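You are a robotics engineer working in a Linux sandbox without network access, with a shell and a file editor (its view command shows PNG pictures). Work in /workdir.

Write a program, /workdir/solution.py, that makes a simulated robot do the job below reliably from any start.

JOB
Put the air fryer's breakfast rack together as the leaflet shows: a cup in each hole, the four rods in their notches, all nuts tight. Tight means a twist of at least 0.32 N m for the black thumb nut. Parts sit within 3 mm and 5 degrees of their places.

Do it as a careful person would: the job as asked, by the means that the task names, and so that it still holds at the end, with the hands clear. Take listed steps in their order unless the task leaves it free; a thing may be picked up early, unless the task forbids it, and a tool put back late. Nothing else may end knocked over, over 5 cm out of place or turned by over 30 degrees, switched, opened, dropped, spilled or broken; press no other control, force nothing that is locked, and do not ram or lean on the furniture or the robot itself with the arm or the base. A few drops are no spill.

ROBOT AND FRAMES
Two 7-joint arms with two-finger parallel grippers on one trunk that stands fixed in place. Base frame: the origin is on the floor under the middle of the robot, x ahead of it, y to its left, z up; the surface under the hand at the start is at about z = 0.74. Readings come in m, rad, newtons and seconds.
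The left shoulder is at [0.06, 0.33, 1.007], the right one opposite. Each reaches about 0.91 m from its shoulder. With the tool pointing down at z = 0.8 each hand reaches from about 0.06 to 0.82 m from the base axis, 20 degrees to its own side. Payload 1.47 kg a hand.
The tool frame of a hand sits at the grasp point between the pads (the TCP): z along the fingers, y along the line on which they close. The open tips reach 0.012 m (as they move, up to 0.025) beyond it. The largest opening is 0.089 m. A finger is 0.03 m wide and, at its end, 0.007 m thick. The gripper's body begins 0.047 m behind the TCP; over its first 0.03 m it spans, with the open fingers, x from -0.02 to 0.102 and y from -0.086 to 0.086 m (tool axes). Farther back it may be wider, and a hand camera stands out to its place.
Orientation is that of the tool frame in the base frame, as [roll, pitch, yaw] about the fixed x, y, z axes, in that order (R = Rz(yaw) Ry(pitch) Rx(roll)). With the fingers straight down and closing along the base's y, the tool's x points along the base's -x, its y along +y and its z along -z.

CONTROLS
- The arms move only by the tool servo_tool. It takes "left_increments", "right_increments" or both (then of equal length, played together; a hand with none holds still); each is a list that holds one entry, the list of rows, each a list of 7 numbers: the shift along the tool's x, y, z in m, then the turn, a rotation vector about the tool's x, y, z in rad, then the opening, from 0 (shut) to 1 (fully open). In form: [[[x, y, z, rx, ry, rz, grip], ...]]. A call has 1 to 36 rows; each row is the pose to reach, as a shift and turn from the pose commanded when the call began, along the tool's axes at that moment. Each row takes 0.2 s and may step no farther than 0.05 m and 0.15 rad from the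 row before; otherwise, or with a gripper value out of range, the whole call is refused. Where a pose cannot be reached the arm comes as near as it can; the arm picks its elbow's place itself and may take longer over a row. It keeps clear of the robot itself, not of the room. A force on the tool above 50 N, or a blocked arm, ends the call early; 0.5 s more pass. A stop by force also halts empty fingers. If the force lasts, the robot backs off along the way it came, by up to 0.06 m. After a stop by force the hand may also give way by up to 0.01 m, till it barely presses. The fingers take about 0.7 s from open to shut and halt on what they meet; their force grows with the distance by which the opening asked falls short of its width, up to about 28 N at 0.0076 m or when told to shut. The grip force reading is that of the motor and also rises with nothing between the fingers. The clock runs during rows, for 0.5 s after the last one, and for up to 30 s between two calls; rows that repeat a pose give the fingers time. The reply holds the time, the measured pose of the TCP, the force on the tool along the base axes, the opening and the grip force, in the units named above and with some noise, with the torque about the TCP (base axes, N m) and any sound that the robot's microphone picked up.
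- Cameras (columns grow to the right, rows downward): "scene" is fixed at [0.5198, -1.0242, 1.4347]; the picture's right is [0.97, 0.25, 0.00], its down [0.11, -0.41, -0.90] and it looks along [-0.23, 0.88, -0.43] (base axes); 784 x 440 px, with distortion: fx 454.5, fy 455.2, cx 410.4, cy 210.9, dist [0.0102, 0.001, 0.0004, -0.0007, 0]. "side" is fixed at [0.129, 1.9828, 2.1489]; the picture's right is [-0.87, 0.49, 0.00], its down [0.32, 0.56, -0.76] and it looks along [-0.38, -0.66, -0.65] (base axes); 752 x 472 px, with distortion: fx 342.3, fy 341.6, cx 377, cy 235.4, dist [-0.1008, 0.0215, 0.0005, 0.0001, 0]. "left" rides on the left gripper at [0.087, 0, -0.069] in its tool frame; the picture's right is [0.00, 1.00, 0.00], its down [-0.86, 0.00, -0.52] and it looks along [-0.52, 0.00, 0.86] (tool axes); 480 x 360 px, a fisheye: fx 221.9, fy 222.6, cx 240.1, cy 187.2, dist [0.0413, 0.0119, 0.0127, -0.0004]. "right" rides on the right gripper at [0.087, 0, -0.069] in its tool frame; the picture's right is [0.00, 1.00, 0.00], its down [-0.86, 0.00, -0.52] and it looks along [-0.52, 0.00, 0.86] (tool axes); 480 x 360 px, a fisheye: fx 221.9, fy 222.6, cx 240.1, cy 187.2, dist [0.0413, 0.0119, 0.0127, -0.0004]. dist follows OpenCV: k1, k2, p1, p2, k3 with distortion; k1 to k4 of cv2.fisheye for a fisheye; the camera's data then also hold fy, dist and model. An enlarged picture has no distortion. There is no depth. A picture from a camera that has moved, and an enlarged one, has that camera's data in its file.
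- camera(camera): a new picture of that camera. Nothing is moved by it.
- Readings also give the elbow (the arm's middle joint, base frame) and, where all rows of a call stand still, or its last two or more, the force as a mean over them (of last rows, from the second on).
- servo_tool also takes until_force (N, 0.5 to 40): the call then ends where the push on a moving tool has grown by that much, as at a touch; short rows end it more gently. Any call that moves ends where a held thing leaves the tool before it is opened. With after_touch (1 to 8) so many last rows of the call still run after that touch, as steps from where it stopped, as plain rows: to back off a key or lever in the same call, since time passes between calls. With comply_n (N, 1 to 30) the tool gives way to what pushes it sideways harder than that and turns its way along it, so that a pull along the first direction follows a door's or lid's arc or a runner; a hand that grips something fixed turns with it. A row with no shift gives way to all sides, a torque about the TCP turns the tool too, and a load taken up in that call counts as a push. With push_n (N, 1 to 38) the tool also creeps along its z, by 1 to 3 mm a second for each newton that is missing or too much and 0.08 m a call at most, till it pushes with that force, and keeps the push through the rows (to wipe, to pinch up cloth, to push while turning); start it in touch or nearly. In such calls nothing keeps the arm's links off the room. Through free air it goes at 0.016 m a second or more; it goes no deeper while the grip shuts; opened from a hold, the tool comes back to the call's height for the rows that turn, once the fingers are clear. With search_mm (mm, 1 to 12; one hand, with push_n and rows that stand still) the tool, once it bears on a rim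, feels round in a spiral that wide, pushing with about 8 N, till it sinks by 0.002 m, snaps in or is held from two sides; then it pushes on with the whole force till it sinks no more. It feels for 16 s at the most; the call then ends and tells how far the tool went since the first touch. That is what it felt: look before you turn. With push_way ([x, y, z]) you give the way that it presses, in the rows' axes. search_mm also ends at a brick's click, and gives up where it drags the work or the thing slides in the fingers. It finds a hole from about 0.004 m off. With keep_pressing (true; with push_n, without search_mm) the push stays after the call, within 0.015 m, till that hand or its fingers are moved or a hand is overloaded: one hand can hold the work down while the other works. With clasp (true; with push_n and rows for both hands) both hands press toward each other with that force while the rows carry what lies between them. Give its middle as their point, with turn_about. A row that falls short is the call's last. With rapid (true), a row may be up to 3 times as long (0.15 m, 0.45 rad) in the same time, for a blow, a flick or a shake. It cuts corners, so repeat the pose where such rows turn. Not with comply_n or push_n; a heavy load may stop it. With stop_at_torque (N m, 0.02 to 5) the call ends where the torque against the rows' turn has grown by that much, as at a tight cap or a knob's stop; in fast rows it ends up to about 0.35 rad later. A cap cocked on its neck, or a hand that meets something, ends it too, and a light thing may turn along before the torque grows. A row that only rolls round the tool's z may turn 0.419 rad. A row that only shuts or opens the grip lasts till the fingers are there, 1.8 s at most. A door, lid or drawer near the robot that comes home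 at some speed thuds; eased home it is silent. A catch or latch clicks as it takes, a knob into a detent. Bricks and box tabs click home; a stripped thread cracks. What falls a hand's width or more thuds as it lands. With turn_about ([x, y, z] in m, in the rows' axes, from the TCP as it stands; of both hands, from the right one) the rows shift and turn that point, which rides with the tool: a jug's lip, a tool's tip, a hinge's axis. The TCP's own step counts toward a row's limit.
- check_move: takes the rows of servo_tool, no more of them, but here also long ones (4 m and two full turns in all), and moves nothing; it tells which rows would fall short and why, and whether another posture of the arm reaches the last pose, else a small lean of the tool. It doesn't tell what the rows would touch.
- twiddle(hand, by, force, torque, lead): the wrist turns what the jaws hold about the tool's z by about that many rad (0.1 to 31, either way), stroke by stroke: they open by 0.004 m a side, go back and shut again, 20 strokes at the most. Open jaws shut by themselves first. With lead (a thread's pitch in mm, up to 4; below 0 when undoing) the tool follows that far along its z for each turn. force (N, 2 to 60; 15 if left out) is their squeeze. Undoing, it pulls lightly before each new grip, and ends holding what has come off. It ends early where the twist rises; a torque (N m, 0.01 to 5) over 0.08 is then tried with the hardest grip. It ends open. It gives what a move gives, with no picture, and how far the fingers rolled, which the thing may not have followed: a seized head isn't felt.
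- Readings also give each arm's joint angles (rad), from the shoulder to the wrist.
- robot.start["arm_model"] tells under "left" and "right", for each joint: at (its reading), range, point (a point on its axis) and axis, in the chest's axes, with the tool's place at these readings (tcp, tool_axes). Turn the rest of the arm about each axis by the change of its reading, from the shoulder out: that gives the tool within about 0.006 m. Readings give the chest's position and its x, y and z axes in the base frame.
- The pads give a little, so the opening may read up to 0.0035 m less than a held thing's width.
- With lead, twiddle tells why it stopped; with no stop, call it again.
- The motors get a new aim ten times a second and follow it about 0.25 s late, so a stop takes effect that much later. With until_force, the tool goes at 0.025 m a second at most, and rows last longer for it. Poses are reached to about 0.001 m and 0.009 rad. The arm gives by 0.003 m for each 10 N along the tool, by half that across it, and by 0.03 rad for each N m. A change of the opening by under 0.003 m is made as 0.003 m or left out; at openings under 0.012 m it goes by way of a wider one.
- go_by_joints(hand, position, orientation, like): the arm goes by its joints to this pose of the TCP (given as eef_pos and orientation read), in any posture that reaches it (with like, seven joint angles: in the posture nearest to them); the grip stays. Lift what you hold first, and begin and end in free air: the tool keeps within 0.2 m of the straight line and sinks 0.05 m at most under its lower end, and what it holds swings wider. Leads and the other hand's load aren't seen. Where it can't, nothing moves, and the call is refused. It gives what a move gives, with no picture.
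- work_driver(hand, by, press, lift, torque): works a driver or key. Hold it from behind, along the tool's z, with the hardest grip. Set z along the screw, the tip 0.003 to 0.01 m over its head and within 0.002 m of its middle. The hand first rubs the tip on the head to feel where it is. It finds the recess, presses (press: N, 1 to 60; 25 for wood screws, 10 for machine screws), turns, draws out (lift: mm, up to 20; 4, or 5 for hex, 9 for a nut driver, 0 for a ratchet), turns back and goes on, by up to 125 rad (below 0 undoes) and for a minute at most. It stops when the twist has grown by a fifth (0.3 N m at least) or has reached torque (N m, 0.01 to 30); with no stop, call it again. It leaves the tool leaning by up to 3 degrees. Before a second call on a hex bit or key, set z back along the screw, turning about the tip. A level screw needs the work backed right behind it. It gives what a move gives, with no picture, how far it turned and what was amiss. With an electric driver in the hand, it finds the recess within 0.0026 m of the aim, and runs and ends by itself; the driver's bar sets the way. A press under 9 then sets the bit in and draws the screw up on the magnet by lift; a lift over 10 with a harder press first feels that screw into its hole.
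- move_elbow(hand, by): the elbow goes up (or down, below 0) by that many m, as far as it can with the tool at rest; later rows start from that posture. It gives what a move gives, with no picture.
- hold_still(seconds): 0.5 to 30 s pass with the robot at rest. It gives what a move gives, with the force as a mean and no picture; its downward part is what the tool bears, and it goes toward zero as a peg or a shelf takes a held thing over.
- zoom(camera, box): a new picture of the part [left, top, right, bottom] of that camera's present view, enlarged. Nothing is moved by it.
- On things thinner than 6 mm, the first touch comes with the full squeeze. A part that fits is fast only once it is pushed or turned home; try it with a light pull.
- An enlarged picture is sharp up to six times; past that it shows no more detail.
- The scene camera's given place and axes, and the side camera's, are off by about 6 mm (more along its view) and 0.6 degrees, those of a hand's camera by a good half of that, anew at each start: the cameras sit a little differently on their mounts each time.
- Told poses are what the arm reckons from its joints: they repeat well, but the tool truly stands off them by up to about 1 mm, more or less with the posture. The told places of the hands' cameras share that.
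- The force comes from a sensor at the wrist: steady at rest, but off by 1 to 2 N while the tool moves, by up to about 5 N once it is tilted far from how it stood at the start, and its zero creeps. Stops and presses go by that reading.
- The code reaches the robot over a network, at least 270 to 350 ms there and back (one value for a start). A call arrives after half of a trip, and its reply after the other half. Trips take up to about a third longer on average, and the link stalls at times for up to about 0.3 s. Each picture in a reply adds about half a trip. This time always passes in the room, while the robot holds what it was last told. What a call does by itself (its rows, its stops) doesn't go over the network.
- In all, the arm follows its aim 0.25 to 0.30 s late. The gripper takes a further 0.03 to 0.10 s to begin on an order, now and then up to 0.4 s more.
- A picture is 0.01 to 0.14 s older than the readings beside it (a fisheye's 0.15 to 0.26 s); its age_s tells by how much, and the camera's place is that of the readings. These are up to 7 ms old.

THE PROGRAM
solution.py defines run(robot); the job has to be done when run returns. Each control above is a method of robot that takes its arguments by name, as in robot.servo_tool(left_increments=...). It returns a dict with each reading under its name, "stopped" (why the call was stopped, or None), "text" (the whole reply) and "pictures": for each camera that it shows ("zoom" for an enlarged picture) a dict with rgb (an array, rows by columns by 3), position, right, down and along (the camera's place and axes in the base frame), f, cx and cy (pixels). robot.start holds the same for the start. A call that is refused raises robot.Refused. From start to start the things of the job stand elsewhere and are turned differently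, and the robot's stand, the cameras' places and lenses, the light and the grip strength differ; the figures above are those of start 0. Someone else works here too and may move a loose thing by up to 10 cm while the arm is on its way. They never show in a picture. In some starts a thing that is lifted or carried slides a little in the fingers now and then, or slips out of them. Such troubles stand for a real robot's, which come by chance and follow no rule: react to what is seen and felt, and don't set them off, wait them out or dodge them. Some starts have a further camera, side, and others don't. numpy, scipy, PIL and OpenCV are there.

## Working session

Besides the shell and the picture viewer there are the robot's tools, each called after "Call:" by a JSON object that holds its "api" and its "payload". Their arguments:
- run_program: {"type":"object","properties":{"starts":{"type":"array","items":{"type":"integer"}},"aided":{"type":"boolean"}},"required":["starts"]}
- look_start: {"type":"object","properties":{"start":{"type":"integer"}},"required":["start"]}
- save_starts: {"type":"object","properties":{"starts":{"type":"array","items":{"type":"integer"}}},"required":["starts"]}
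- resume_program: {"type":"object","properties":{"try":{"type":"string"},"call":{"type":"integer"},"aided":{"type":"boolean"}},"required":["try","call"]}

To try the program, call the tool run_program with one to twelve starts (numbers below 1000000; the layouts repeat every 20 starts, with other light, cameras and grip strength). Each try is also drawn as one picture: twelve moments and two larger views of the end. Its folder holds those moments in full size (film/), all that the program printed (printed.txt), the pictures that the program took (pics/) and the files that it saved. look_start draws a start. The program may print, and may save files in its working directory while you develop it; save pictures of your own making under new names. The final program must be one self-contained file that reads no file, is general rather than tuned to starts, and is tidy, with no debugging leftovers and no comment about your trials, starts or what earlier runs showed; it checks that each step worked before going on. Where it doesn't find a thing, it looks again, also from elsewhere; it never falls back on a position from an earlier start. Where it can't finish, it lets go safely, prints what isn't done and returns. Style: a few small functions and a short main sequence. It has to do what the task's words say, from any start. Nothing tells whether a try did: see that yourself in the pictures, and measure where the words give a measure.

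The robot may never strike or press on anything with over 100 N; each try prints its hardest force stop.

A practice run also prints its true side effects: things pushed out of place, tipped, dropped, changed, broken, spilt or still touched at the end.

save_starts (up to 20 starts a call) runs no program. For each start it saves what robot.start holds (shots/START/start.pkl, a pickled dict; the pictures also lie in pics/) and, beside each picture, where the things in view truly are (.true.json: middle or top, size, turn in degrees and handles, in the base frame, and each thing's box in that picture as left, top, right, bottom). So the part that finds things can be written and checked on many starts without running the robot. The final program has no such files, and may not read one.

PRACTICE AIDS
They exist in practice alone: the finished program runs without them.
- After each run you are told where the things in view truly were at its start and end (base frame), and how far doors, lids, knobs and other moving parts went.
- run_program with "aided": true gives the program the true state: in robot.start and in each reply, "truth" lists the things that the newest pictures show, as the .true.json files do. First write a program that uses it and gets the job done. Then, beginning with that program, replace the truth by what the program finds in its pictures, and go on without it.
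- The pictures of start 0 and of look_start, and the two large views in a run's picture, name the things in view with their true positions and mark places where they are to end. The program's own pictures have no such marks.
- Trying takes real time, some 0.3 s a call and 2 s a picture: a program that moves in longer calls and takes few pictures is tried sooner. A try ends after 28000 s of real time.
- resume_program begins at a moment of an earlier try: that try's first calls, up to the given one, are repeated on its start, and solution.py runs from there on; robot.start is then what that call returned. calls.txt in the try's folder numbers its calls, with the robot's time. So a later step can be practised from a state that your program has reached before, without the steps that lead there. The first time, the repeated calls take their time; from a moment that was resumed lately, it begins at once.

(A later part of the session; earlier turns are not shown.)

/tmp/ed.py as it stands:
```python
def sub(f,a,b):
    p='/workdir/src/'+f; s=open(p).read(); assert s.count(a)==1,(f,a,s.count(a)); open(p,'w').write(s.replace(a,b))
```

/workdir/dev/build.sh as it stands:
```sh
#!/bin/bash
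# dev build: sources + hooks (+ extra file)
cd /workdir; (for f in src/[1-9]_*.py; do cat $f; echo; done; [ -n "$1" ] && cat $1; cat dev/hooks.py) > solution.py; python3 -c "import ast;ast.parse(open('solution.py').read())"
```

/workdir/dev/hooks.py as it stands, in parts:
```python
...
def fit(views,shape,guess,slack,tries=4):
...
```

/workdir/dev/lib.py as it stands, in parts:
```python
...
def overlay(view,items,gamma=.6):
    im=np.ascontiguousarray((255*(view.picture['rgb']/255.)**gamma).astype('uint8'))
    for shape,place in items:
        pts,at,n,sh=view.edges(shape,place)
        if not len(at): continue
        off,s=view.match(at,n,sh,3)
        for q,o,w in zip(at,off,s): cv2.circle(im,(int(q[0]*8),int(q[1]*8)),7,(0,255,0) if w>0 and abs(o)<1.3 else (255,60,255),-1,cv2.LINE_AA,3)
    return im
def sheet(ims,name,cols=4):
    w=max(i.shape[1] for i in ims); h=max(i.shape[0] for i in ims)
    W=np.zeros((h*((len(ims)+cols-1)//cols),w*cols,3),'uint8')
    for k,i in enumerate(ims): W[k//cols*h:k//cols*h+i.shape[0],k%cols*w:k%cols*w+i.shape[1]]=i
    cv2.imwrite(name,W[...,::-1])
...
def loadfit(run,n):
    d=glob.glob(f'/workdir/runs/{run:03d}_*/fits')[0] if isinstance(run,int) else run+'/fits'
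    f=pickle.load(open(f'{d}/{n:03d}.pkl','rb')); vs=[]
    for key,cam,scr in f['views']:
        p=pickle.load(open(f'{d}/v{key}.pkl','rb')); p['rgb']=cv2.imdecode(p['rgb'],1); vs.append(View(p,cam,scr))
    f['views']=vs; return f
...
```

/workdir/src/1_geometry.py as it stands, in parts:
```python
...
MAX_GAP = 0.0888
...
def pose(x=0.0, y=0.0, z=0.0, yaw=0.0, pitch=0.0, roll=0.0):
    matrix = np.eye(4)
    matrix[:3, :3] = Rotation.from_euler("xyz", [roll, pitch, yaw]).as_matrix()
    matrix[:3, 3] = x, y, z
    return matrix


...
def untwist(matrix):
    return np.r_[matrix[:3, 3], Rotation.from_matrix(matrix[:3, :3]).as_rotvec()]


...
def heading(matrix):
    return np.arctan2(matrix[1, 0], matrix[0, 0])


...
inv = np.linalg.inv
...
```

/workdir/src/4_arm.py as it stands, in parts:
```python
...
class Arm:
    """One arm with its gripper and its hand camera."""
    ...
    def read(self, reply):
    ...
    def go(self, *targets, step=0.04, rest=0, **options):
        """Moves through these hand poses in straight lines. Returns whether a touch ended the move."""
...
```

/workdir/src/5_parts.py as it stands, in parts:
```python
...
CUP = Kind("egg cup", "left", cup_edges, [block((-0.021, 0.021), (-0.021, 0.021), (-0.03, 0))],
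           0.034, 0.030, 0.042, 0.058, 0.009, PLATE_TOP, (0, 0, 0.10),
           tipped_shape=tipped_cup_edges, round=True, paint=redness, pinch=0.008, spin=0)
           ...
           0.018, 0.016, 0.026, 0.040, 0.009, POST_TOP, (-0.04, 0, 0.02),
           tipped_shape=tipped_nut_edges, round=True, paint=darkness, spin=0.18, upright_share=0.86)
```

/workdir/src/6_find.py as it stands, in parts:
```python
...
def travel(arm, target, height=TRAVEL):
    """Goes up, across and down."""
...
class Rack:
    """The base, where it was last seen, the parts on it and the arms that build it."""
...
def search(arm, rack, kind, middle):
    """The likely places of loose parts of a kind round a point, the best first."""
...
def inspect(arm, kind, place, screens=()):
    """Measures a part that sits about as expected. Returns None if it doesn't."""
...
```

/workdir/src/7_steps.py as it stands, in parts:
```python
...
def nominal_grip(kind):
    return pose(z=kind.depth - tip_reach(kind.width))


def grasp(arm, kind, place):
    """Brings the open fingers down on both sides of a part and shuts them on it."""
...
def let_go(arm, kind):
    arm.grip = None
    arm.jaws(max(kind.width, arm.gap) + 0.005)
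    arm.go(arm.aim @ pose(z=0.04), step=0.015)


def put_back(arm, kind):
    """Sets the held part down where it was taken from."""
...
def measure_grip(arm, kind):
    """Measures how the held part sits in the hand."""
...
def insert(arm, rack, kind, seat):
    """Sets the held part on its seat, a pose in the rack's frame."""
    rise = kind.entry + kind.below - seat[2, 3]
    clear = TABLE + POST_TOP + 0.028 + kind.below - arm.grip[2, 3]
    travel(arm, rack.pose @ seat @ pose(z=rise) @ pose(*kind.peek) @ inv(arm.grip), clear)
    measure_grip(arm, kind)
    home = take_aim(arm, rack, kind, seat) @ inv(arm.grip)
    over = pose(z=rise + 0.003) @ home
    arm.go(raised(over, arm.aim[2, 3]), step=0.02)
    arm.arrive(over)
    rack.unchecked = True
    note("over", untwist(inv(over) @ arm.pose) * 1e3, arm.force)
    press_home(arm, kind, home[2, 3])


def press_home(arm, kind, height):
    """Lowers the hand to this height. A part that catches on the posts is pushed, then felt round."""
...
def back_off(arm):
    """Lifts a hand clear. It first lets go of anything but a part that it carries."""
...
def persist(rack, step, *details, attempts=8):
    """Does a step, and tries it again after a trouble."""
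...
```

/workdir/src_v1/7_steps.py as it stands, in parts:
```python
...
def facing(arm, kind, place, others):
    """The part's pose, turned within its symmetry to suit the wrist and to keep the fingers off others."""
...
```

```bash
cd /workdir && python3 - <<'EOF'
import glob,re,collections,numpy as np
D=collections.defaultdict(list); G=collections.defaultdict(list); S=collections.defaultdict(list); U=collections.defaultdict(list)
for f in glob.glob('runs/030_*/log.txt')+glob.glob('runs/04[34]_*/log.txt'):
    step=None
    for l in open(f):
        m=re.search(r'=== step (\d+) ',l)
        if m: step=int(m.group(1))
        k='plate' if step==0 else None if step is None else 'cup' if step<7 else 'frame' if step<9 else 'rod' if step<13 else 'keeper' if step<15 else 'nut'
        if '] rack [' in l: D[k].append(float(l.split()[-1]))
        if '] grip [' in l: G[k].append(float(l.split()[-2]))
        if ' seated [' in l: S[k].append(float(l.split()[-1]))
        if ' seen at ' in l and float(l.split()[-1])>.65: U[k].append(float(l.split()[-1]))
for n,X in (('rack',D),('grip',G),('seated',S),('seen',U)):
    print(n)
    for k,v in X.items(): print('  ',k,len(v),np.sort(v)[:9],np.median(v))
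EOF
cat dev/lib.py | head -60
```

```text
rack
   plate 25 [0.81 0.82 0.84 0.85 0.86 0.86 0.86 0.87 0.88] 0.89
   cup 138 [0.64 0.66 0.66 0.68 0.72 0.72 0.72 0.73 0.73] 0.83
   frame 47 [0.73 0.76 0.78 0.81 0.82 0.83 0.83 0.83 0.84] 0.88
   rod 92 [0.65 0.68 0.68 0.69 0.71 0.72 0.73 0.73 0.73] 0.83
   keeper 46 [0.75 0.75 0.76 0.77 0.8  0.8  0.8  0.81 0.81] 0.875
   nut 83 [0.63 0.68 0.76 0.77 0.77 0.79 0.79 0.8  0.81] 0.88
grip
   plate 25 [0.82 0.84 0.84 0.84 0.85 0.85 0.86 0.87 0.87] 0.89
   cup 141 [0.31 0.32 0.33 0.73 0.73 0.74 0.75 0.76 0.76] 0.92
   frame 47 [0.8  0.82 0.83 0.86 0.87 0.89 0.89 0.89 0.89] 0.92
   rod 92 [0.69 0.74 0.74 0.75 0.77 0.77 0.77 0.77 0.77] 0.82
   keeper 46 [0.9  0.9  0.91 0.91 0.91 0.91 0.92 0.92 0.92] 0.95
   nut 83 [0.61 0.83 0.84 0.84 0.85 0.86 0.86 0.87 0.87] 0.93
seated
   plate 23 [0.94 0.94 0.95 0.96 0.96 0.96 0.96 0.96 0.97] 0.97
   cup 142 [0.31 0.35 0.41 0.48 0.9  0.9  0.9  0.91 0.91] 0.96
   frame 46 [0.75 0.78 0.79 0.79 0.8  0.8  0.81 0.81 0.81] 0.85
   rod 92 [0.79 0.81 0.82 0.82 0.83 0.83 0.83 0.84 0.85] 0.9
   keeper 46 [0.76 0.84 0.84 0.84 0.84 0.85 0.85 0.85 0.87] 0.905
   nut 85 [0.31 0.39 0.43 0.71 0.89 0.91 0.91 0.92 0.93] 0.98
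seen
   plate 47 [0.7  0.71 0.73 0.73 0.73 0.75 0.75 0.88 0.9 ] 0.96
   cup 153 [0.9  0.9  0.9  0.9  0.91 0.91 0.92 0.93 0.93] 0.95
   frame 46 [0.86 0.87 0.87 0.88 0.88 0.88 0.88 0.88 0.88] 0.925
   rod 92 [0.81 0.84 0.85 0.85 0.87 0.89 0.89 0.9  0.9 ] 0.95
   keeper 47 [0.91 0.91 0.92 0.93 0.93 0.93 0.94 0.94 0.94] 0.96
   nut 120 [0.69 0.69 0.71 0.74 0.76 0.76 0.79 0.8  0.81] 1.0
import pickle,glob,sys,time,json
for f in sorted(glob.glob('/workdir/src/[1-3]_*.py')): exec(open(f).read())
np.set_printoptions(precision=2,suppress=True,linewidth=170)
def overlay(view,items,gamma=.6):
    im=np.ascontiguousarray((255*(view.picture['rgb']/255.)**gamma).astype('uint8'))
    for shape,place in items:
        pts,at,n,sh=view.edges(shape,place)
        if not len(at): continue
        off,s=view.match(at,n,sh,3)
        for q,o,w in zip(at,off,s): cv2.circle(im,(int(q[0]*8),int(q[1]*8)),7,(0,255,0) if w>0 and abs(o)<1.3 else (255,60,255),-1,cv2.LINE_AA,3)
    return im
def sheet(ims,name,cols=4):
    w=max(i.shape[1] for i in ims); h=max(i.shape[0] for i in ims)
    W=np.zeros((h*((len(ims)+cols-1)//cols),w*cols,3),'uint8')
    for k,i in enumerate(ims): W[k//cols*h:k//cols*h+i.shape[0],k%cols*w:k%cols*w+i.shape[1]]=i
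    cv2.imwrite(name,W[...,::-1])
def truth(s):
    th={}
    for f in glob.glob(f'/workdir/shots/{s}/pics/*.true.json'):
        for t in json.load(open(f))['things']: th[(t['name'],tuple(t['centre']))]=t
    return list(th.values())
def loadfit(run,n):
    d=glob.glob(f'/workdir/runs/{run:03d}_*/fits')[0] if isinstance(run,int) else run+'/fits'
    f=pickle.load(open(f'{d}/{n:03d}.pkl','rb')); vs=[]
    for key,cam,scr in f['views']:
        p=pickle.load(open(f'{d}/v{key}.pkl','rb')); p['rgb']=cv2.imdecode(p['rgb'],1); vs.append(View(p,cam,scr))
    f['views']=vs; return f
def fitdims(maker,params,pslack,groups,windows=(.003,.002,.0015,.001,.0007,.0005,.0004,.0003,.0003)):
    """groups: list of [views,pose,slack]; maker(*params)->shape"""
    params=np.array(params,float); p0=params.copy(); pslack=np.array(pslack,float); n=len(params); pri=[g[1].copy() for g in groups]
    for w in windows:
        A=[];b=[];W=[];S=[]
        for gi,(views,place,slack) in enumerate(groups):
            for v in views:
                eye=apply(inv(place),v.camera[:3,3]); E=maker(*params)(eye)
                at=v.project(place,E[:,:3]); t=v.project(place,E[:,:3]+1e-5*E[:,3:6])-at; nm=t[:,::-1]*(-1,1)/(np.linalg.norm(t,axis=1,keepdims=True)+1e-12)
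                ok=((at>3)&(at<v.size-4)).all(1)&~v.hidden(apply(place,E[:,:3]))
                J=np.zeros((len(E),n+6*len(groups)))
                for k in range(n):
                    E2=maker(*(params+1e-6*np.eye(n)[k]))(eye)
                    if len(E2)==len(E): J[:,k]=((v.project(place,E2[:,:3])-at)*nm).sum(1)/1e-6*pslack[k]
                for k in range(6): J[:,n+6*gi+k]=((v.project(place@twist(1e-5*np.eye(6)[k]),E[:,:3])-at)*nm).sum(1)/1e-5*max(slack[k],1e-7)
                reach=np.clip(w*v.scale(place,E[ok,:3]),2.5,25); off,s=v.match(at[ok],nm[ok],E[ok,6],reach)
                A.append(J[ok]);b.append(off);W.append(s);S.append(np.full(len(s),max(.6,reach/4)))
        A=np.vstack(A);b,W,S=map(np.concatenate,(b,W,S)); x=np.zeros(A.shape[1])
        st=np.concatenate([(params-p0)/pslack]+[untwist(inv(p)@g[1])/np.maximum(g[2],1e-7) for p,g in zip(pri,groups)])
        for _ in range(6):
            ww=.15*W/S**2/(1+((b-A@x)/S)**2); x=np.linalg.solve(A.T*ww@A+np.eye(len(x)),A.T*ww@b-st)
        params+=x[:n]*pslack
        for gi,g in enumerate(groups): g[1]=g[1]@twist(x[n+6*gi:n+6*gi+6]*np.array(g[2]))
    print('share',np.mean((W>0)&(abs(b-A@x)<1.3)))
    return params
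def kept(run,s,name):
    d=pickle.load(open(f'/workdir/runs/{run:03d}_start{s}/{name}.pkl','rb'))
    d['views']=[View({**p,'rgb':cv2.imdecode(p['rgb'],1)},c,sc) for p,c,sc in d['views']]; return d
S12=[0,1,2,3,4,5,6,7,10,12,17,19]
def ortho(v,c,half,z,cell=.0012):
    g=np.arange(-int(half/cell),int(half/cell)+1)*cell; x,y=np.meshgrid(c[0]+g,c[1]-g)
    return cv2.remap(v.picture['rgb'],v.project(np.eye(4),np.dstack([x,y,np.full_like(x,z)])).astype(np.float32),None,cv2.INTER_LINEAR)
```

```bash
cd /workdir && cat > /tmp/t1.py <<'EOF'
exec(open('/workdir/dev/lib.py').read())
for n in (452,453,468,469):
    f=loadfit('/workdir/runs/044_start32',n)
    print(n,f['shape'],f['slack'],untwist(inv(f['guess'])@f['pose'])*1e3,f['share'],f['pose'][:3,3]*1e3,np.degrees(heading(f['pose'])))
true=f['pose']
f=loadfit('/workdir/runs/044_start32',453)
print('true rel',untwist(inv(f['guess'])@true)*1e3)
print(fit(f['views'],base_edges,true,(0.003, 0.003, 0.0006, 0, 0, 0.02))[1])
for sl in ((.009,.009,.0018,0,0,.06),(.009,.009,.0006,0,0,.06),(.012,.012,.0006,0,0,.06)):
  for tries in (4,8):
    t=time.time(); p,q=fit(f['views'],base_edges,f['guess'],sl,tries); print(sl,tries,untwist(inv(f['guess'])@p)*1e3,q,time.time()-t)
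sheet([overlay(v,[(base_edges,f['pose'])]) for v in f['views']],'/tmp/a.png',2)
EOF
python3 /tmp/t1.py
```

```text
452 base_edges (0.003, 0.003, 0.0006, 0, 0, 0.02) [-0.95 -2.72  0.45 -0.   -0.   -1.  ] 0.6266666666666667 [363.38 -12.69 740.45] -0.5858794964086237
453 base_edges [0.01 0.01 0.   0.   0.   0.06] [-6.78 -0.55  0.7  -0.   -0.   -3.04] 0.6262626262626263 [357.56 -10.47 740.7 ] -0.702903082551159
468 base_edges (0.003, 0.003, 0.0006, 0, 0, 0.02) [-2.75  1.35 -0.05  0.    0.   15.64] 0.6759259259259259 [360.64 -11.32 739.95] 0.3102078567675117
469 base_edges [0.01 0.01 0.   0.   0.   0.06] [-6.08  1.23 -1.22 -0.   -0.    2.55] 0.8452380952380952 [357.31 -11.4  738.78] -0.43992923219835317
true rel [-7.03 -1.48 -1.22 -0.   -0.    1.55]
0.7064220183486238
(0.009, 0.009, 0.0018, 0, 0, 0.06) 4 [-6.79 -0.56  0.68 -0.   -0.   -3.01] 0.6262626262626263 0.4904327392578125
(0.009, 0.009, 0.0018, 0, 0, 0.06) 8 [-6.79 -0.56  0.68 -0.   -0.   -3.01] 0.6262626262626263 0.747521162033081
(0.009, 0.009, 0.0006, 0, 0, 0.06) 4 [-7.27 -1.18  0.41 -0.    0.    3.03] 0.5681818181818182 0.5013139247894287
(0.009, 0.009, 0.0006, 0, 0, 0.06) 8 [-7.27 -1.18  0.41 -0.    0.    3.03] 0.5681818181818182 0.7557601928710938
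(0.012, 0.012, 0.0006, 0, 0, 0.06) 4 [-7.27 -1.18  0.4  -0.    0.    3.02] 0.5681818181818182 0.5185766220092773
(0.012, 0.012, 0.0006, 0, 0, 0.06) 8 [-7.27 -1.18  0.4  -0.    0.    3.02] 0.5681818181818182 0.8157637119293213
```

View /tmp/a.png

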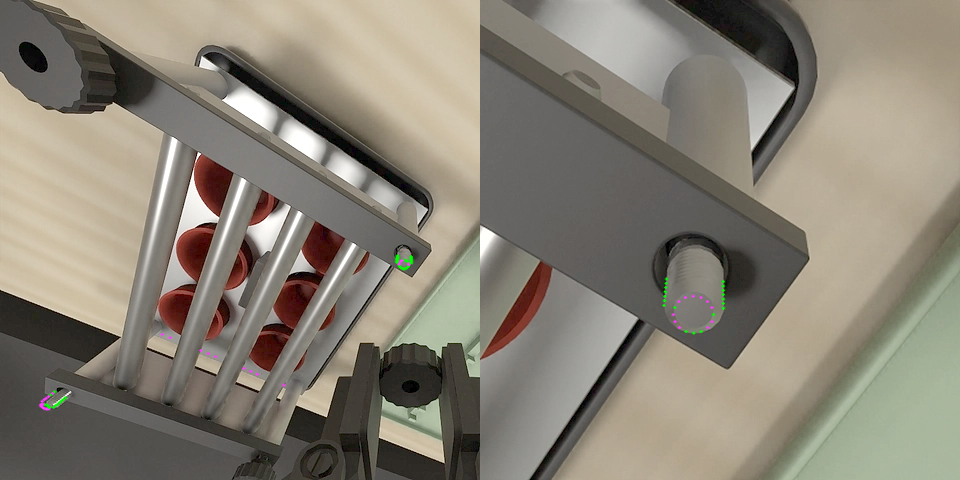

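```bash
cd /workdir && python3 - <<'EOF'
import glob,re,collections,numpy as np
D=collections.defaultdict(list)
for f in glob.glob('runs/030_*/log.txt')+glob.glob('runs/04[34]_*/log.txt'):
    step=None; last=None
    for l in open(f):
        m=re.search(r'=== step (\d+) ',l)
        if m: step=int(m.group(1))
        k='plate' if step==0 else None if step is None else 'cup' if step<7 else 'frame' if step<9 else 'rod' if step<13 else 'keeper' if step<15 else 'nut'
        w=l.split()
        if '] down ' in l: last=float(w[5])
        if '] felt ' in l: last=float(w[4])
        if ' seated [' in l and last is not None: D[k].append((round(last,1),float(w[-1]),f[5:16])); last=None
for k,v in D.items():
    v.sort(); print(k,len(v),v[:5],np.median([a[0] for a in v]),[a[0] for a in v[-4:]])
EOF
grep -v -e jaws -e '=== step t' runs/044_start21/log.txt | tail -n 12 | cut -c1-200;  grep -v -e jaws -e '=== step t' -e candidates runs/044_start46/log.txt | awk '/=== step 18/{f=1} f' | grep -e examined -e met -e gripped -e TROUBLE -e stood | cut -c1-140 | head -40
```

```text
plate 23 [(-0.1, 0.94, '043_start46'), (0.1, 0.94, '044_start46'), (0.2, 0.97, '030_start42'), (0.4, 0.95, '044_start21'), (0.4, 0.96, '030_start41')] 0.7 [1.0, 1.0, 1.0, 1.1]
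cup 138 [(-2.0, 0.97, '030_start39'), (-2.0, 0.97, '043_start46'), (-1.9, 0.94, '043_start21'), (-1.9, 0.97, '043_start21'), (-1.9, 0.98, '044_start21')] -0.9 [1.1, 1.3, 1.4, 1.8]
frame 46 [(-0.5, 0.82, '030_start39'), (-0.5, 0.88, '030_start38'), (-0.4, 0.83, '043_start46'), (-0.4, 0.86, '044_start26'), (-0.4, 0.9, '044_start32')] 0.0 [0.5, 0.5, 0.7, 2.2]
rod 92 [(-0.5, 0.89, '030_start33'), (-0.5, 0.95, '044_start46'), (-0.4, 0.88, '043_start55'), (-0.4, 0.92, '030_start33'), (-0.4, 0.92, '030_start34')] 0.2 [1.3, 1.3, 1.4, 1.7]
keeper 46 [(-1.0, 0.95, '044_start32'), (-0.9, 0.85, '030_start39'), (-0.9, 0.89, '030_start42'), (-0.8, 0.84, '030_start39'), (-0.8, 0.9, '044_start55')] -0.5 [-0.0, 0.6, 1.1, 1.6]
nut 83 [(-3.2, 0.43, '044_start55'), (-1.7, 0.31, '044_start32'), (-1.1, 0.95, '030_start39'), (-1.0, 1.0, '030_start32'), (-0.9, 0.97, '044_start46')] -0.1 [0.4, 0.4, 0.4, 1.6]
[817 1327s f666] met [ 0.48  0.24  5.62 -0.59 -0.    0.92] [-0.5  0.7  1.1] [-0.1  -0.04 -0.01]
[817 1327s f666] TROUBLE the fingers met something on the way to the thumb nut
[822 1334s f674] thumb nut candidates [([0.58, -0.353], 0, '', 0.47), ([0.313, -0.463], 0, '', 0.22), ([0.562, -0.528], 0, '', 0.21), ([0.36, -0.532], 0, '', 0.17), ([0.312, -0.147], 0, '', 0.15), ([0
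[825 1341s f675] thumb nut seen at [ 581.79 -357.54  758.46] -80.4 0.44
[833 1350s f725] thumb nut examined [ 585.5  -354.03  755.33] [22.5 42.1 66.2] 0.87
[839 1372s f725] met [ 0.1   0.21  5.5   0.41 -2.    4.97] [-0.6  1.1  0.8] [-0.15 -0.05 -0.02]
[839 1372s f725] TROUBLE the fingers met something on the way to the thumb nut
[844 1379s f733] thumb nut candidates [([0.581, -0.354], 0, '', 0.43), ([0.562, -0.527], 0, '', 0.25), ([0.365, -0.525], 0, '', 0.2), ([0.312, -0.462], 0, '', 0.2), ([0.312, -0.146], 0, '', 0.14), ([0
[847 1386s f734] thumb nut seen at [ 581.78 -357.27  757.59] -81.9 0.5
[855 1395s f784] thumb nut examined [ 585.41 -353.78  755.27] [23.1 42.2 66.2] 0.85
[861 1416s f784] met [-0.   -0.54  5.54  1.59  2.    0.04] [-0.6  0.8  1.3] [-0.13 -0.02  0.  ]
[861 1416s f784] TROUBLE the fingers met something on the way to the thumb nut
[643 1014s f246] thumb nut examined [ 649.23 -306.07  739.61] [ 179.5    0.3 -176.8] 0.88
[651 1042s f246] gripped 0.0259 23.1 [0.1 0.5 5.7] [-0.24  0.2   2.31 -1.26 -5.   -0.91]
[655 1050s f246] TROUBLE dropped thumb nut
[671 1071s f305] thumb nut examined [ 771.66 -210.68  740.68] [-179.3    0.4    9.6] 0.86
[679 1098s f305] met [ -1.64  -1.39  16.24 -20.66  -0.94  -5.31] [ 0.1 -0.4  1.1] [0.1  0.08 0.  ]
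[679 1098s f305] TROUBLE the fingers met something on the way to the thumb nut
[695 1122s f364] thumb nut examined [ 506.55 -430.    754.48] [ 9.9 79.9 99.8] 0.42
[707 1147s f415] thumb nut examined [263.15 -84.52 744.38] [175.9  81.9 175.4] 0.5
[719 1174s f466] thumb nut examined [ 312.15 -430.33  748.1 ] [164.5  53.9 157.1] 0.34
[731 1199s f517] thumb nut examined [ 245.76 -351.89  744.22] [  11.6   68.3 -167.5] 0.61
[738 1225s f517] gripped 0.0167 0.1 [-0.2 -0.4  1.4] [-0.65 -0.04 55.71  3.59  2.    1.97]
[738 1225s f517] TROUBLE the fingers missed the thumb nut
[754 1250s f576] thumb nut examined [ 394.53 -405.07  752.24] [ -7.7  84.1 171.6] 0.14
[766 1278s f627] thumb nut examined [ 565.81 -429.04  751.48] [ 10.6  79.9 100.4] 0.31
[781 1309s f686] thumb nut examined [ 771.71 -211.13  740.25] [-179.6    0.1 -176.9] 0.88
[790 1335s f686] gripped 0.0167 0.1 [-0.1 -0.3  1.4] [ -21.26  -12.12   55.36    3.55 -120.98    7.18]
[790 1335s f686] TROUBLE the fingers missed the thumb nut
[806 1358s f745] thumb nut examined [ 394.37 -404.37  751.1 ] [-12.3  86.4 165.2] 0.19
[818 1386s f796] thumb nut examined [ 312.37 -429.78  748.76] [160.7  53.2 156. ] 0.37
[833 1417s f855] thumb nut examined [ 771.68 -210.92  739.96] [179.9   0.1 171.6] 0.91
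[841 1442s f855] met [ 1.65 -1.52 16.34 -8.6  -6.99 -1.75] [ 0.  -0.4  1.4] [ 0.1   0.04 -0.02]
[841 1442s f855] TROUBLE the fingers met something on the way to the thumb nut
[857 1466s f914] thumb nut examined [ 507.03 -429.27  751.82] [ 10.   80.2 100. ] 0.39
[869 1495s f965] thumb nut examined [ 314.76 -433.    762.25] [ 6.6 37.4 68.1] 0.28
[881 1524s f1016] thumb nut examined [247.63 -84.76 749.67] [  10.5   70.4 -168.9] 0.45
[893 1555s f1067] thumb nut examined [252.18 -29.   751.61] [ 36.6  89.9 -49.8] 0.46
[905 1586s f1118] thumb nut examined [ 261.49 -352.49  742.66] [-175.3   84.8 -175.4] 0.33
[917 1616s f1169] thumb nut examined [246.24 -36.33 746.77] [   1.9   71.1 -178.1] 0.47
[932 1649s f1227] thumb nut examined [ 771.98 -211.11  739.89] [179.1  -1.   14.6] 0.84
[941 1674s f1227] gripped 0.0167 0.1 [-0.1 -0.3  1.2] [ -55.02   -6.88   87.41    3.26 -285.      1.99]
[941 1674s f1227] TROUBLE the fingers missed the thumb nut
[957 1696s f1286] thumb nut examined [ 394.35 -405.17  752.04] [ -9.9  80.1 172.6] 0.18
[972 1726s f1345] thumb nut examined [ 771.97 -211.08  740.11] [-179.1    1.  -165.4] 0.79
[980 1753s f1345] gripped 0.0259 22.6 [ 0.2 -0.3  1.1] [-0.05 -0.35 -0.41 -1.59  2.   -2.28]
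[986 1768s f1345] stood 31.7 [-1.4 -0.3  2.3]
[1003 1790s f1404] thumb nut examined [386.77 -80.37 743.72] [179.4  -0.6  67.7] 0.89
[1011 1815s f1404] gripped 0.0251 21.0 [-0.1 -0.5  6.5] [ 0.09  0.25  2.11 -1.42 -4.    2.29]
[1017 1830s f1404] stood 33.6 [-1.2  0.   2.1]
[1031 1852s f1413] gripped 0.0243 16.8 [ 0.4 -0.5  0.9] [-0.18 -0.11 -0.32 -5.6   2.99  2.09]
[1061 1898s f1417] gripped 0.0248 19.9 [1.8 0.7 0.3] [0.07 0.14 0.49 1.59 0.   1.56]
```

```bash
cd /workdir && for f in runs/030_*/log.txt runs/04[34]_*/log.txt; do echo -n "${f:5:11}: "; awk '/=== step 1 /{f=1} /=== step 7 /{f=0} f' $f | awk '/ gripped /{printf "%.1f/%.0f ", $5*1000,$6} /STOP.*left the tool/{printf "STOP(%s) ", $5=="go_by_joints"?"J":$9} /wasn.t in/{printf "NOTIN "}'; echo; done; sed -n '1,400p' runs/044_start32/log.txt | awk '/=== step 3 /{f=1} /=== step 4 /{f=0} f' | cut -c1-150 | head -14; grep -n "^9[5-9]\|^10[0-1]" runs/044_start32/calls.txt | cut -c1-250
```

```text
030_start32: STOP(2) 33.9/21 STOP(1) 36.0/6 36.0/7 34.8/10 STOP(2) 36.0/5 35.7/6 34.5/17 36.0/6 
030_start33: 36.0/6 36.3/6 36.0/6 36.3/6 36.0/5 36.3/5 
030_start34: 36.4/5 35.6/6 36.4/6 36.8/6 35.6/6 36.8/6 
030_start35: 36.0/4 36.7/6 36.0/4 36.4/5 36.4/6 36.4/5 
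030_start36: 36.4/5 36.4/5 36.4/5 36.0/4 36.4/5 36.8/5 
030_start37: 35.6/5 36.5/6 36.5/6 35.9/6 36.5/6 36.5/6 
030_start38: 36.0/4 36.4/6 36.0/5 36.4/6 36.4/5 36.4/6 
030_start39: 33.7/0 NOTIN 36.0/4 36.0/5 36.4/6 36.0/5 36.4/6 36.4/6 
030_start40: 36.0/7 35.6/6 35.2/5 36.0/6 35.6/5 36.0/6 
030_start41: 33.4/23 36.1/6 35.7/5 36.1/6 33.4/0 NOTIN 36.1/6 36.1/6 
030_start42: 36.5/6 35.8/6 35.8/5 36.5/6 35.8/6 36.5/4 
030_start43: 36.0/5 34.7/7 36.0/5 35.5/5 36.0/6 36.0/7 
043_start21: 35.9/4 35.3/5 35.9/6 36.3/6 35.9/6 35.9/6 
043_start26: 36.5/6 33.5/0 NOTIN 36.5/5 36.5/6 36.5/6 36.5/5 36.5/6 
043_start32: STOP(4) STOP(2) 35.7/6 35.7/6 35.7/7 35.7/6 36.0/5 36.0/6 
043_start46: 35.9/5 36.5/5 36.7/6 36.5/5 36.5/5 36.5/6 
043_start55: 35.7/5 STOP(4) 35.7/5 36.0/6 35.1/5 35.7/6 36.0/7 
044_start21: 35.9/5 34.9/5 STOP(2) 35.3/5 35.9/6 35.9/6 35.9/6 35.9/6 
044_start26: 36.5/6 35.9/5 35.9/5 36.5/5 36.5/6 36.5/5 
044_start29: 36.0/4 36.3/5 36.3/5 36.3/6 36.3/5 36.3/6 
044_start32: STOP(4) 36.0/6 36.0/7 STOP(4) 35.1/6 STOP(4) 35.7/6 34.8/8 STOP(J) 36.0/6 STOP(4) STOP(4) 36.0/6 
044_start46: 36.5/5 35.9/5 36.5/5 36.5/6 36.5/5 36.5/5 
044_start55: 35.7/5 36.0/6 35.7/6 36.0/6 35.7/5 36.0/6 
[157 249s f78] === step 3 real 150
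[161 256s f82] egg cup candidates [([0.385, 0.39], 0, '', 0.7), ([0.294, 0.391], 0, '', 0.69), ([0.296, 0.238], 0, '', 0.68), ([0.295, 0.314], 0, '', 
[164 260s f83] egg cup seen at [384.54 389.5  773.77] 10.4 0.97
[168 268s f83] jaws 0.034 0.0363 10.9
[169 270s f83] STOP servo_tool stopped in row 4 (left hand): the held thing left the tool; the commanded pose is now the measured one
[169 270s f83] TROUBLE stopped in row 4 (left hand): the held thing left the tool; the commanded pose is now the measured one
[169 270s f83] === step t169 real 161
[170 271s f83] jaws 0.0431 0.0432 0.1
[175 280s f87] egg cup candidates [([0.385, 0.389], 0, '', 0.73), ([0.294, 0.313], 0, '', 0.71), ([0.293, 0.39], 0, '', 0.68), ([0.3, 0.259], 0, '', 0
[178 284s f88] egg cup seen at [385.16 388.8  773.7 ] 56.2 0.94
[182 292s f88] jaws 0.034 0.0351 5.3
[183 293s f88] jaws 0.034 0.0351 5.5
[183 293s f88] gripped 0.0351 5.5 [ 0.2 -0.1  0.2] [ 0.24 -0.22  0.32  0.59  2.    3.71]
[188 302s f89] grip [ -2.03   0.42   0.86  -3.45 -76.49  -3.7 ] 0.8 0.0351
95:95 157.0 s servo_tool
96:96 158.7 s servo_tool
97:97 160.3 s servo_tool
98:98 163.2 s servo_tool
99:99 165.6 s servo_tool
100:100 168.1 s servo_tool
101:101 170.2 s go_by_joints
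950:950 1523.5 s servo_tool
951:951 1523.8 s zoom
952:952 1525.0 s servo_tool
953:953 1526.3 s go_by_joints
954:954 1527.6 s servo_tool
955:955 1527.9 s zoom
956:956 1542.7 s servo_tool
957:957 1544.8 s go_by_joints
958:958 1546.1 s servo_tool
959:959 1546.4 s camera
960:960 1550.1 s go_by_joints
961:961 1551.3 s servo_tool
962:962 1551.7 s zoom
963:963 1553.1 s servo_tool
964:964 1554.2 s go_by_joints
965:965 1555.5 s servo_tool
966:966 1555.8 s zoom
967:967 1557.0 s servo_tool
968:968 1558.3 s go_by_joints
969:969 1559.5 s servo_tool
970:970 1559.8 s zoom
971:971 1575.2 s servo_tool
972:972 1577.2 s go_by_joints
973:973 1579.2 s servo_tool
974:974 1579.6 s zoom
975:975 1581.0 s servo_tool
976:976 1582.3 s go_by_joints
977:977 1583.5 s servo_tool
978:978 1583.8 s zoom
979:979 1585.0 s servo_tool
980:980 1586.2 s go_by_joints
981:981 1587.5 s servo_tool
982:982 1587.8 s zoom
983:983 1603.4 s servo_tool
984:984 1604.7 s go_by_joints
985:985 1605.9 s servo_tool
986:986 1606.3 s zoom
987:987 1607.7 s servo_tool
988:988 1608.8 s go_by_joints
989:989 1610.0 s servo_tool
990:990 1610.3 s zoom
991:991 1611.5 s servo_tool
992:992 1612.7 s go_by_joints
993:993 1614.0 s servo_tool
994:994 1614.3 s zoom
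995:995 1630.1 s servo_tool
996:996 1632.0 s go_by_joints
997:997 1633.2 s servo_tool
998:998 1633.6 s zoom
999:999 1635.0 s servo_tool
1000:1000 1636.1 s go_by_joints
1001:1001 1637.4 s servo_tool
1002:1002 1637.7 s zoom
1003:1003 1638.9 s servo_tool
1004:1004 1640.9 s go_by_joints
1005:1005 1642.9 s servo_tool
1006:1006 1643.2 s zoom
1007:1007 1659.5 s servo_tool
1008:1008 1661.4 s go_by_joints
1009:1009 1662.6 s servo_tool
1010:1010 1662.9 s zoom
1011:1011 1664.3 s servo_tool
1012:1012 1665.5 s go_by_joints
1013:1013 1666.8 s servo_tool
1014:1014 1667.1 s zoom
1015:1015 1668.3 s servo_tool
1016:1016 1669.6 s go_by_joints
1017:1017 1670.9 s servo_tool
1018:1018 1671.2 s zoom
1019:1019 1687.6 s servo_tool
```

```bash
cd /workdir && cat > /tmp/e2.py <<'EOF'
import sys; sys.path.insert(0,'/tmp')
from ed import sub
sub('7_steps.py','''    press_home(arm, kind, home[2, 3])
''','''    press_home(arm, kind, home[2, 3])
    rack.pose = pose(*(arm.pose - home)[:2, 3]) @ rack.pose
''')
sub('5_parts.py','spin=0.18, upright_share=0.86)','spin=0.18,\n           upright_share=0.93, askew_share=0.7)')
EOF
python3 /tmp/e2.py
cat > dev/x_pinch.py <<'EOF'
def run(robot):
    rack = Rack((Arm(robot, "left"), Arm(robot, "right")))
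    arm=rack.arms[0]
    persist(rack, get_bearings, arm, rack, attempts=3)
    places=search(arm,rack,CUP,arm.tray[:2,3])[:6]
    out={}
    for k in range(27):
        pinch=(0.005,0.0065,0.008)[k%3]
        CUP.pinch=pinch
        place=facing(arm,CUP,places[(k//3)%6],places)
        try:
            seen=inspect(arm,CUP,place)
            if seen is None: out.setdefault(pinch,[]).append('unseen'); continue
            places[(k//3)%6]=seen
            grasp(arm,CUP,seen)
            r='%.1f/%.1f'%(arm.gap*1e3,arm.squeeze)
            arm.source, arm.grip = seen, inv(arm.pose) @ seen
            arm.go(arm.aim @ pose(z=0.015), step=0.005)
            travel(arm,pose(0.03,0.03,0.08)@arm.aim)
            measure_grip(arm,CUP)
            d=untwist(inv(nominal_grip(CUP))@arm.grip)*1e3
            r+=' x%.1f z%.1f r%.0f p%.0f'%(d[0],d[2],d[3],d[4])
            put_back(arm,CUP)
        except Trouble as e:
            r='TROUBLE '+str(e)[:30]
            with suppress(Trouble): back_off(arm)
        out.setdefault(pinch,[]).append(r)
    for p,v in out.items(): print(p,' | '.join(v))
EOF
dev/build.sh dev/x_pinch.py
```

```text
(no output)
```

Call:
{"api": "run_program", "payload": {"starts": [32,55,46]}}

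```text
start 32: the program ran to its end; ended at 580 s after 382 calls; force stops 0; side effects: none; picture: runs/045_start32/film.png
truly, at the start (base frame, m): rack base middle [0.404, 0.012, 0.79], turned 150.0 degrees; cup plate middle [0.494, 0.318, 0.766], turned -89.0 degrees; egg cup middle [0.384, 0.39, 0.759], turned -89.0 degrees; egg cup middle [0.369, 0.316, 0.759], turned -89.0 degrees; egg cup middle [0.37, 0.24, 0.759], turned -89.0 degrees; egg cup middle [0.293, 0.391, 0.759], turned -89.0 degrees; egg cup middle [0.295, 0.315, 0.759], turned -89.0 degrees; egg cup middle [0.296, 0.239, 0.759], turned -89.0 degrees; side frame middle [0.563, -0.21, 0.775], turned -90.0 degrees; keeper bar middle [0.481, -0.21, 0.756], turned -90.0 degrees; side frame middle [0.523, -0.21, 0.775], turned -90.0 degrees; keeper bar middle [0.443, -0.21, 0.756], turned -90.0 degrees; sausage rod middle [0.402, -0.255, 0.758], turned 0.0 degrees; sausage rod middle [0.364, -0.255, 0.758], turned 0.0 degrees; sausage rod middle [0.326, -0.255, 0.758], turned 0.0 degrees; sausage rod middle [0.288, -0.255, 0.758], turned 0.0 degrees
truly, at the end (base frame, m): rack base middle [0.404, 0.012, 0.79], turned 150.0 degrees; cup plate middle [0.494, 0.318, 0.766], turned -89.0 degrees; egg cup middle [0.386, 0.387, 0.759], turned -92.0 degrees; egg cup middle [0.37, 0.312, 0.759], turned -82.0 degrees; egg cup middle [0.37, 0.236, 0.759], turned -89.0 degrees; egg cup middle [0.294, 0.388, 0.759], turned -94.0 degrees; egg cup middle [0.296, 0.313, 0.759], turned -85.0 degrees; egg cup middle [-0.34, 0.362, 0.019], turned 14.0 degrees; side frame middle [0.563, -0.21, 0.775], turned -90.0 degrees; keeper bar middle [0.481, -0.21, 0.756], turned -90.0 degrees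; side frame middle [0.523, -0.21, 0.775], turned -90.0 degrees; keeper bar middle [0.443, -0.21, 0.756], turned -90.0 degrees; sausage rod middle [0.402, -0.255, 0.758], turned 0.0 degrees; sausage rod middle [0.364, -0.255, 0.758], turned 0.0 degrees; sausage rod middle [0.326, -0.255, 0.758], turned 0.0 degrees; sausage rod middle [0.288, -0.255, 0.758], turned 0.0 degrees
0.005 38.1/2.6 x1.2 z0.2 r2 p-5 | 36.9/5.4 x-0.6 z-0.9 r6 p5 | 38.4/3.3 x0.3 z-0.0 r-8 p-3 | 38.4/3.0 x-0.5 z-1.3 r0 p-3 | TROUBLE stopped in row 4 (left hand):  | 38.4/3.0 x-1.1 z-1.3 r5 p2 | TROUBLE stopped in row 4 (left hand):  | 36.3/5.2 x-0.9 z-1.3 r-0 p4 | TROUBLE stopped in row 4 (left hand): 
0.0065 TROUBLE stopped in row 4 (left hand):  | TROUBLE stopped in row 4 (left hand):  | TROUBLE stopped in row 4 (left hand):  | TROUBLE stopped in row 4 (left hand):  | unseen | TROUBLE stopped in row 4 (left hand):  | TROUBLE stopped in row 4 (left hand):  | TROUBLE stopped in row 4 (left hand):  | TROUBLE stopped in row 4 (left hand): 
0.008 TROUBLE stopped in row 4 (left hand):  | TROUBLE stopped in row 3 (left hand):  | 35.7/5.1 x0.1 z0.3 r-2 p-4 | 36.0/6.0 x-0.5 z-0.9 r-4 p0 | unseen | 35.7/6.4 x-0.1 z-1.0 r3 p-3 | TROUBLE stopped in row 2 (left hand):  | 35.7/5.2 x-1.0 z0.3 r-0 p2 | TROUBLE stopped in row 3 (left hand): 
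real 314

start 55: the program ran to its end; ended at 718 s after 473 calls; force stops 0; side effects: fr cup3 is still touched; picture: runs/045_start55/film.png
truly, at the start (base frame, m): rack base middle [0.476, 0.041, 0.79], turned 72.0 degrees; cup plate middle [0.55, 0.315, 0.766], turned -90.0 degrees; egg cup middle [0.425, 0.391, 0.759], turned -90.0 degrees; egg cup middle [0.425, 0.315, 0.759], turned -90.0 degrees; egg cup middle [0.425, 0.239, 0.759], turned -90.0 degrees; egg cup middle [0.351, 0.391, 0.759], turned -90.0 degrees; egg cup middle [0.351, 0.315, 0.759], turned -90.0 degrees; egg cup middle [0.351, 0.239, 0.759], turned -90.0 degrees; side frame middle [0.613, -0.21, 0.775], turned -90.0 degrees; keeper bar middle [0.531, -0.21, 0.756], turned -90.0 degrees; side frame middle [0.573, -0.21, 0.775], turned -90.0 degrees; keeper bar middle [0.493, -0.21, 0.756], turned -90.0 degrees; sausage rod middle [0.453, -0.255, 0.758], turned 0.0 degrees; sausage rod middle [0.415, -0.255, 0.758], turned 0.0 degrees; sausage rod middle [0.377, -0.255, 0.758], turned 0.0 degrees; sausage rod middle [0.339, -0.255, 0.758], turned 0.0 degrees
truly, at the end (base frame, m): rack base middle [0.476, 0.041, 0.79], turned 72.0 degrees; cup plate middle [0.55, 0.316, 0.766], turned -90.0 degrees; egg cup middle [0.426, 0.392, 0.759], turned -93.0 degrees; egg cup middle [0.431, 0.316, 0.759], turned -87.0 degrees; egg cup middle [0.422, 0.241, 0.759], turned -86.0 degrees; egg cup middle [0.333, 0.389, 0.856], turned -95.0 degrees; egg cup middle [0.354, 0.316, 0.759], turned -89.0 degrees; egg cup middle [0.348, 0.242, 0.759], turned -89.0 degrees; side frame middle [0.613, -0.21, 0.775], turned -90.0 degrees; keeper bar middle [0.531, -0.21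, 0.756], turned -90.0 degrees; side frame middle [0.573, -0.21, 0.775], turned -90.0 degrees; keeper bar middle [0.493, -0.21, 0.756], turned -90.0 degrees; sausage rod middle [0.453, -0.255, 0.758], turned 0.0 degrees; sausage rod middle [0.415, -0.255, 0.758], turned 0.0 degrees; sausage rod middle [0.377, -0.255, 0.758], turned 0.0 degrees; sausage rod middle [0.339, -0.255, 0.758], turned 0.0 degrees
0.005 38.3/2.7 x0.6 z0.6 r-2 p-3 | TROUBLE stopped in row 4 (left hand):  | 36.8/4.2 x-0.2 z-0.7 r4 p2 | TROUBLE stopped in row 4 (left hand):  | 38.0/2.4 x1.2 z1.5 r3 p-19 | 38.3/3.4 x-0.6 z-1.0 r-0 p2 | 37.1/3.1 x0.5 z0.5 r4 p-4 | 38.3/3.9 x-1.6 z-1.5 r-2 p4 | TROUBLE stopped in row 4 (left hand): 
0.0065 TROUBLE stopped in row 4 (left hand):  | 37.7/4.0 x-1.6 z-0.6 r5 p25 | 37.1/3.9 x-0.0 z-0.3 r-1 p-2 | 37.1/3.7 x-0.1 z-0.5 r-1 p-2 | TROUBLE stopped in row 4 (left hand):  | 36.8/4.6 x-1.2 z-0.4 r2 p11 | TROUBLE stopped in row 4 (left hand):  | TROUBLE stopped in row 4 (left hand):  | unseen
0.008 35.7/4.5 x0.8 z-0.1 r-1 p-3 | 36.0/6.5 x-1.2 z-1.6 r3 p4 | TROUBLE stopped in row 4 (left hand):  | 35.7/6.0 x-0.7 z-0.3 r1 p-4 | 35.1/5.5 x0.1 z-1.0 r2 p2 | 36.5/5.2 x-1.3 z-0.5 r3 p11 | TROUBLE stopped in row 4 (left hand):  | 36.0/6.5 x-1.3 z-1.9 r0 p-0 | unseen
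real 401

start 46: the program ran to its end; ended at 941 s after 609 calls; force stops 0; side effects: none; picture: runs/045_start46/film.png
truly, at the start (base frame, m): rack base middle [0.546, 0.166, 0.79], turned -101.0 degrees; cup plate middle [0.55, 0.465, 0.766], turned -90.0 degrees; egg cup middle [0.425, 0.541, 0.759], turned -90.0 degrees; egg cup middle [0.425, 0.465, 0.759], turned -90.0 degrees; egg cup middle [0.425, 0.389, 0.759], turned -90.0 degrees; egg cup middle [0.351, 0.541, 0.759], turned -90.0 degrees; egg cup middle [0.351, 0.465, 0.759], turned -90.0 degrees; egg cup middle [0.351, 0.389, 0.759], turned -90.0 degrees; side frame middle [0.613, -0.06, 0.775], turned -90.0 degrees; keeper bar middle [0.531, -0.06, 0.756], turned -90.0 degrees; side frame middle [0.573, -0.06, 0.775], turned -90.0 degrees; keeper bar middle [0.493, -0.06, 0.756], turned -90.0 degrees; sausage rod middle [0.452, -0.105, 0.758], turned 0.0 degrees; sausage rod middle [0.414, -0.105, 0.758], turned 0.0 degrees; sausage rod middle [0.376, -0.105, 0.758], turned 0.0 degrees; sausage rod middle [0.338, -0.105, 0.758], turned 0.0 degrees
truly, at the end (base frame, m): rack base middle [0.546, 0.166, 0.79], turned -101.0 degrees; cup plate middle [0.55, 0.465, 0.766], turned -90.0 degrees; egg cup middle [0.43, 0.544, 0.759], turned -86.0 degrees; egg cup middle [0.425, 0.463, 0.759], turned -88.0 degrees; egg cup middle [0.427, 0.389, 0.759], turned -94.0 degrees; egg cup middle [0.355, 0.543, 0.759], turned -91.0 degrees; egg cup middle [0.352, 0.463, 0.759], turned -83.0 degrees; egg cup middle [0.351, 0.387, 0.759], turned -96.0 degrees; side frame middle [0.613, -0.06, 0.775], turned -90.0 degrees; keeper bar middle [0.531, -0.06, 0.756], turned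 -90.0 degrees; side frame middle [0.573, -0.06, 0.775], turned -90.0 degrees; keeper bar middle [0.493, -0.06, 0.756], turned -90.0 degrees; sausage rod middle [0.452, -0.105, 0.758], turned 0.0 degrees; sausage rod middle [0.414, -0.105, 0.758], turned 0.0 degrees; sausage rod middle [0.376, -0.105, 0.758], turned 0.0 degrees; sausage rod middle [0.338, -0.105, 0.758], turned 0.0 degrees
0.005 38.3/3.6 x-0.8 z-0.6 r-6 p2 | 38.3/2.4 x-0.1 z0.2 r-12 p-15 | 38.9/2.2 x-0.8 z-0.2 r-1 p3 | 38.9/3.7 x-0.8 z-2.1 r-0 p0 | 38.3/3.0 x-0.9 z-1.0 r-0 p-5 | 38.3/3.2 x-0.5 z-1.2 r0 p-4 | 38.9/2.8 x-0.7 z-0.3 r-2 p-3 | 37.5/2.1 x-0.9 z0.4 r-7 p-69 | 38.3/2.3 x0.2 z0.2 r-10 p-7
0.0065 38.1/3.7 x-1.8 z-1.5 r-5 p-4 | 37.3/3.1 x-0.6 z0.1 r-8 p-10 | 37.3/4.2 x-0.6 z0.7 r-3 p1 | 37.3/4.0 x-1.4 z-1.6 r-6 p3 | 37.5/3.5 x-0.5 z-0.2 r-3 p-5 | 37.5/3.0 x-0.0 z-0.2 r0 p-4 | 37.5/3.9 x-0.4 z-0.6 r1 p-4 | 36.7/3.3 x-1.4 z-0.2 r-9 p-68 | 37.3/3.3 x0.0 z-0.4 r-6 p-4
0.008 36.7/5.1 x-1.0 z-1.9 r-1 p-6 | 35.9/4.4 x-0.3 z-0.1 r-15 p-9 | 35.9/3.6 x-0.3 z0.1 r-30 p-37 | 36.5/6.3 x-1.9 z-2.4 r0 p2 | 36.5/5.2 x-0.5 z-1.6 r1 p-6 | 36.5/5.1 x-0.2 z-0.2 r-6 p-1 | 36.5/5.8 x-1.3 z-1.0 r-5 p-10 | 35.6/4.7 x-0.6 z-0.5 r-12 p-10 | 35.9/4.1 x0.5 z0.7 r-4 p-2
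real 552
```

```bash
cd /workdir && cat > dev/x_pinch.py <<'EOF'
def run(robot):
    rack = Rack((Arm(robot, "left"), Arm(robot, "right")))
    arm=rack.arms[0]
    persist(rack, get_bearings, arm, rack, attempts=3)
    places=search(arm,rack,CUP,arm.tray[:2,3])[:6]
    out={}
    V=[('step',.009,[34]*4),('ramp1',.009,[46,46,43,40,37,34,34,34]),('ramp2',.009,[46,46,46,43,43,40,40,37,37,34,34,34]),('deep',.015,[34]*4),('deepramp',.015,[46,46,43,40,37,34,34,34])]
    for k in range(40):
        name,depth,gaps=V[k%5]
        CUP.depth=depth
        i=(k//5)%6
        place=facing(arm,CUP,places[i],places)
        r=''
        try:
            seen=inspect(arm,CUP,place)
            if seen is None: out.setdefault(name,[]).append('unseen'); continue
            places[i]=seen
            hand = seen @ inv(nominal_grip(CUP))
            arm.opening = CUP.room
            arm.go(hand @ pose(z=0.06), hand @ pose(z=.02), step=0.03)
            arm.go(hand, step=0.005, rest=1)
            arm.opening=gaps[-1]/1e3
            for rows in (gaps,[gaps[-1]]*4):
                rep=arm.read(robot.servo_tool(left_increments=[[[0,0,0,0,0,0,g/1e3/MAX_GAP] for g in rows]]))
                r+='%.1f/%.0f%s '%(arm.gap*1e3,arm.squeeze,'!' if rep['stopped'] else '')
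                if rep['stopped']: arm.aim=arm.pose.copy()
            let_go(arm,CUP)
        except Trouble as e:
            r+='TROUBLE '+str(e)[:20]
            with suppress(Trouble): back_off(arm)
        out.setdefault(name,[]).append(r)
    for p,v in out.items(): print(p,'| '.join(v))
EOF
dev/build.sh dev/x_pinch.py
```

```text
(no output)
```

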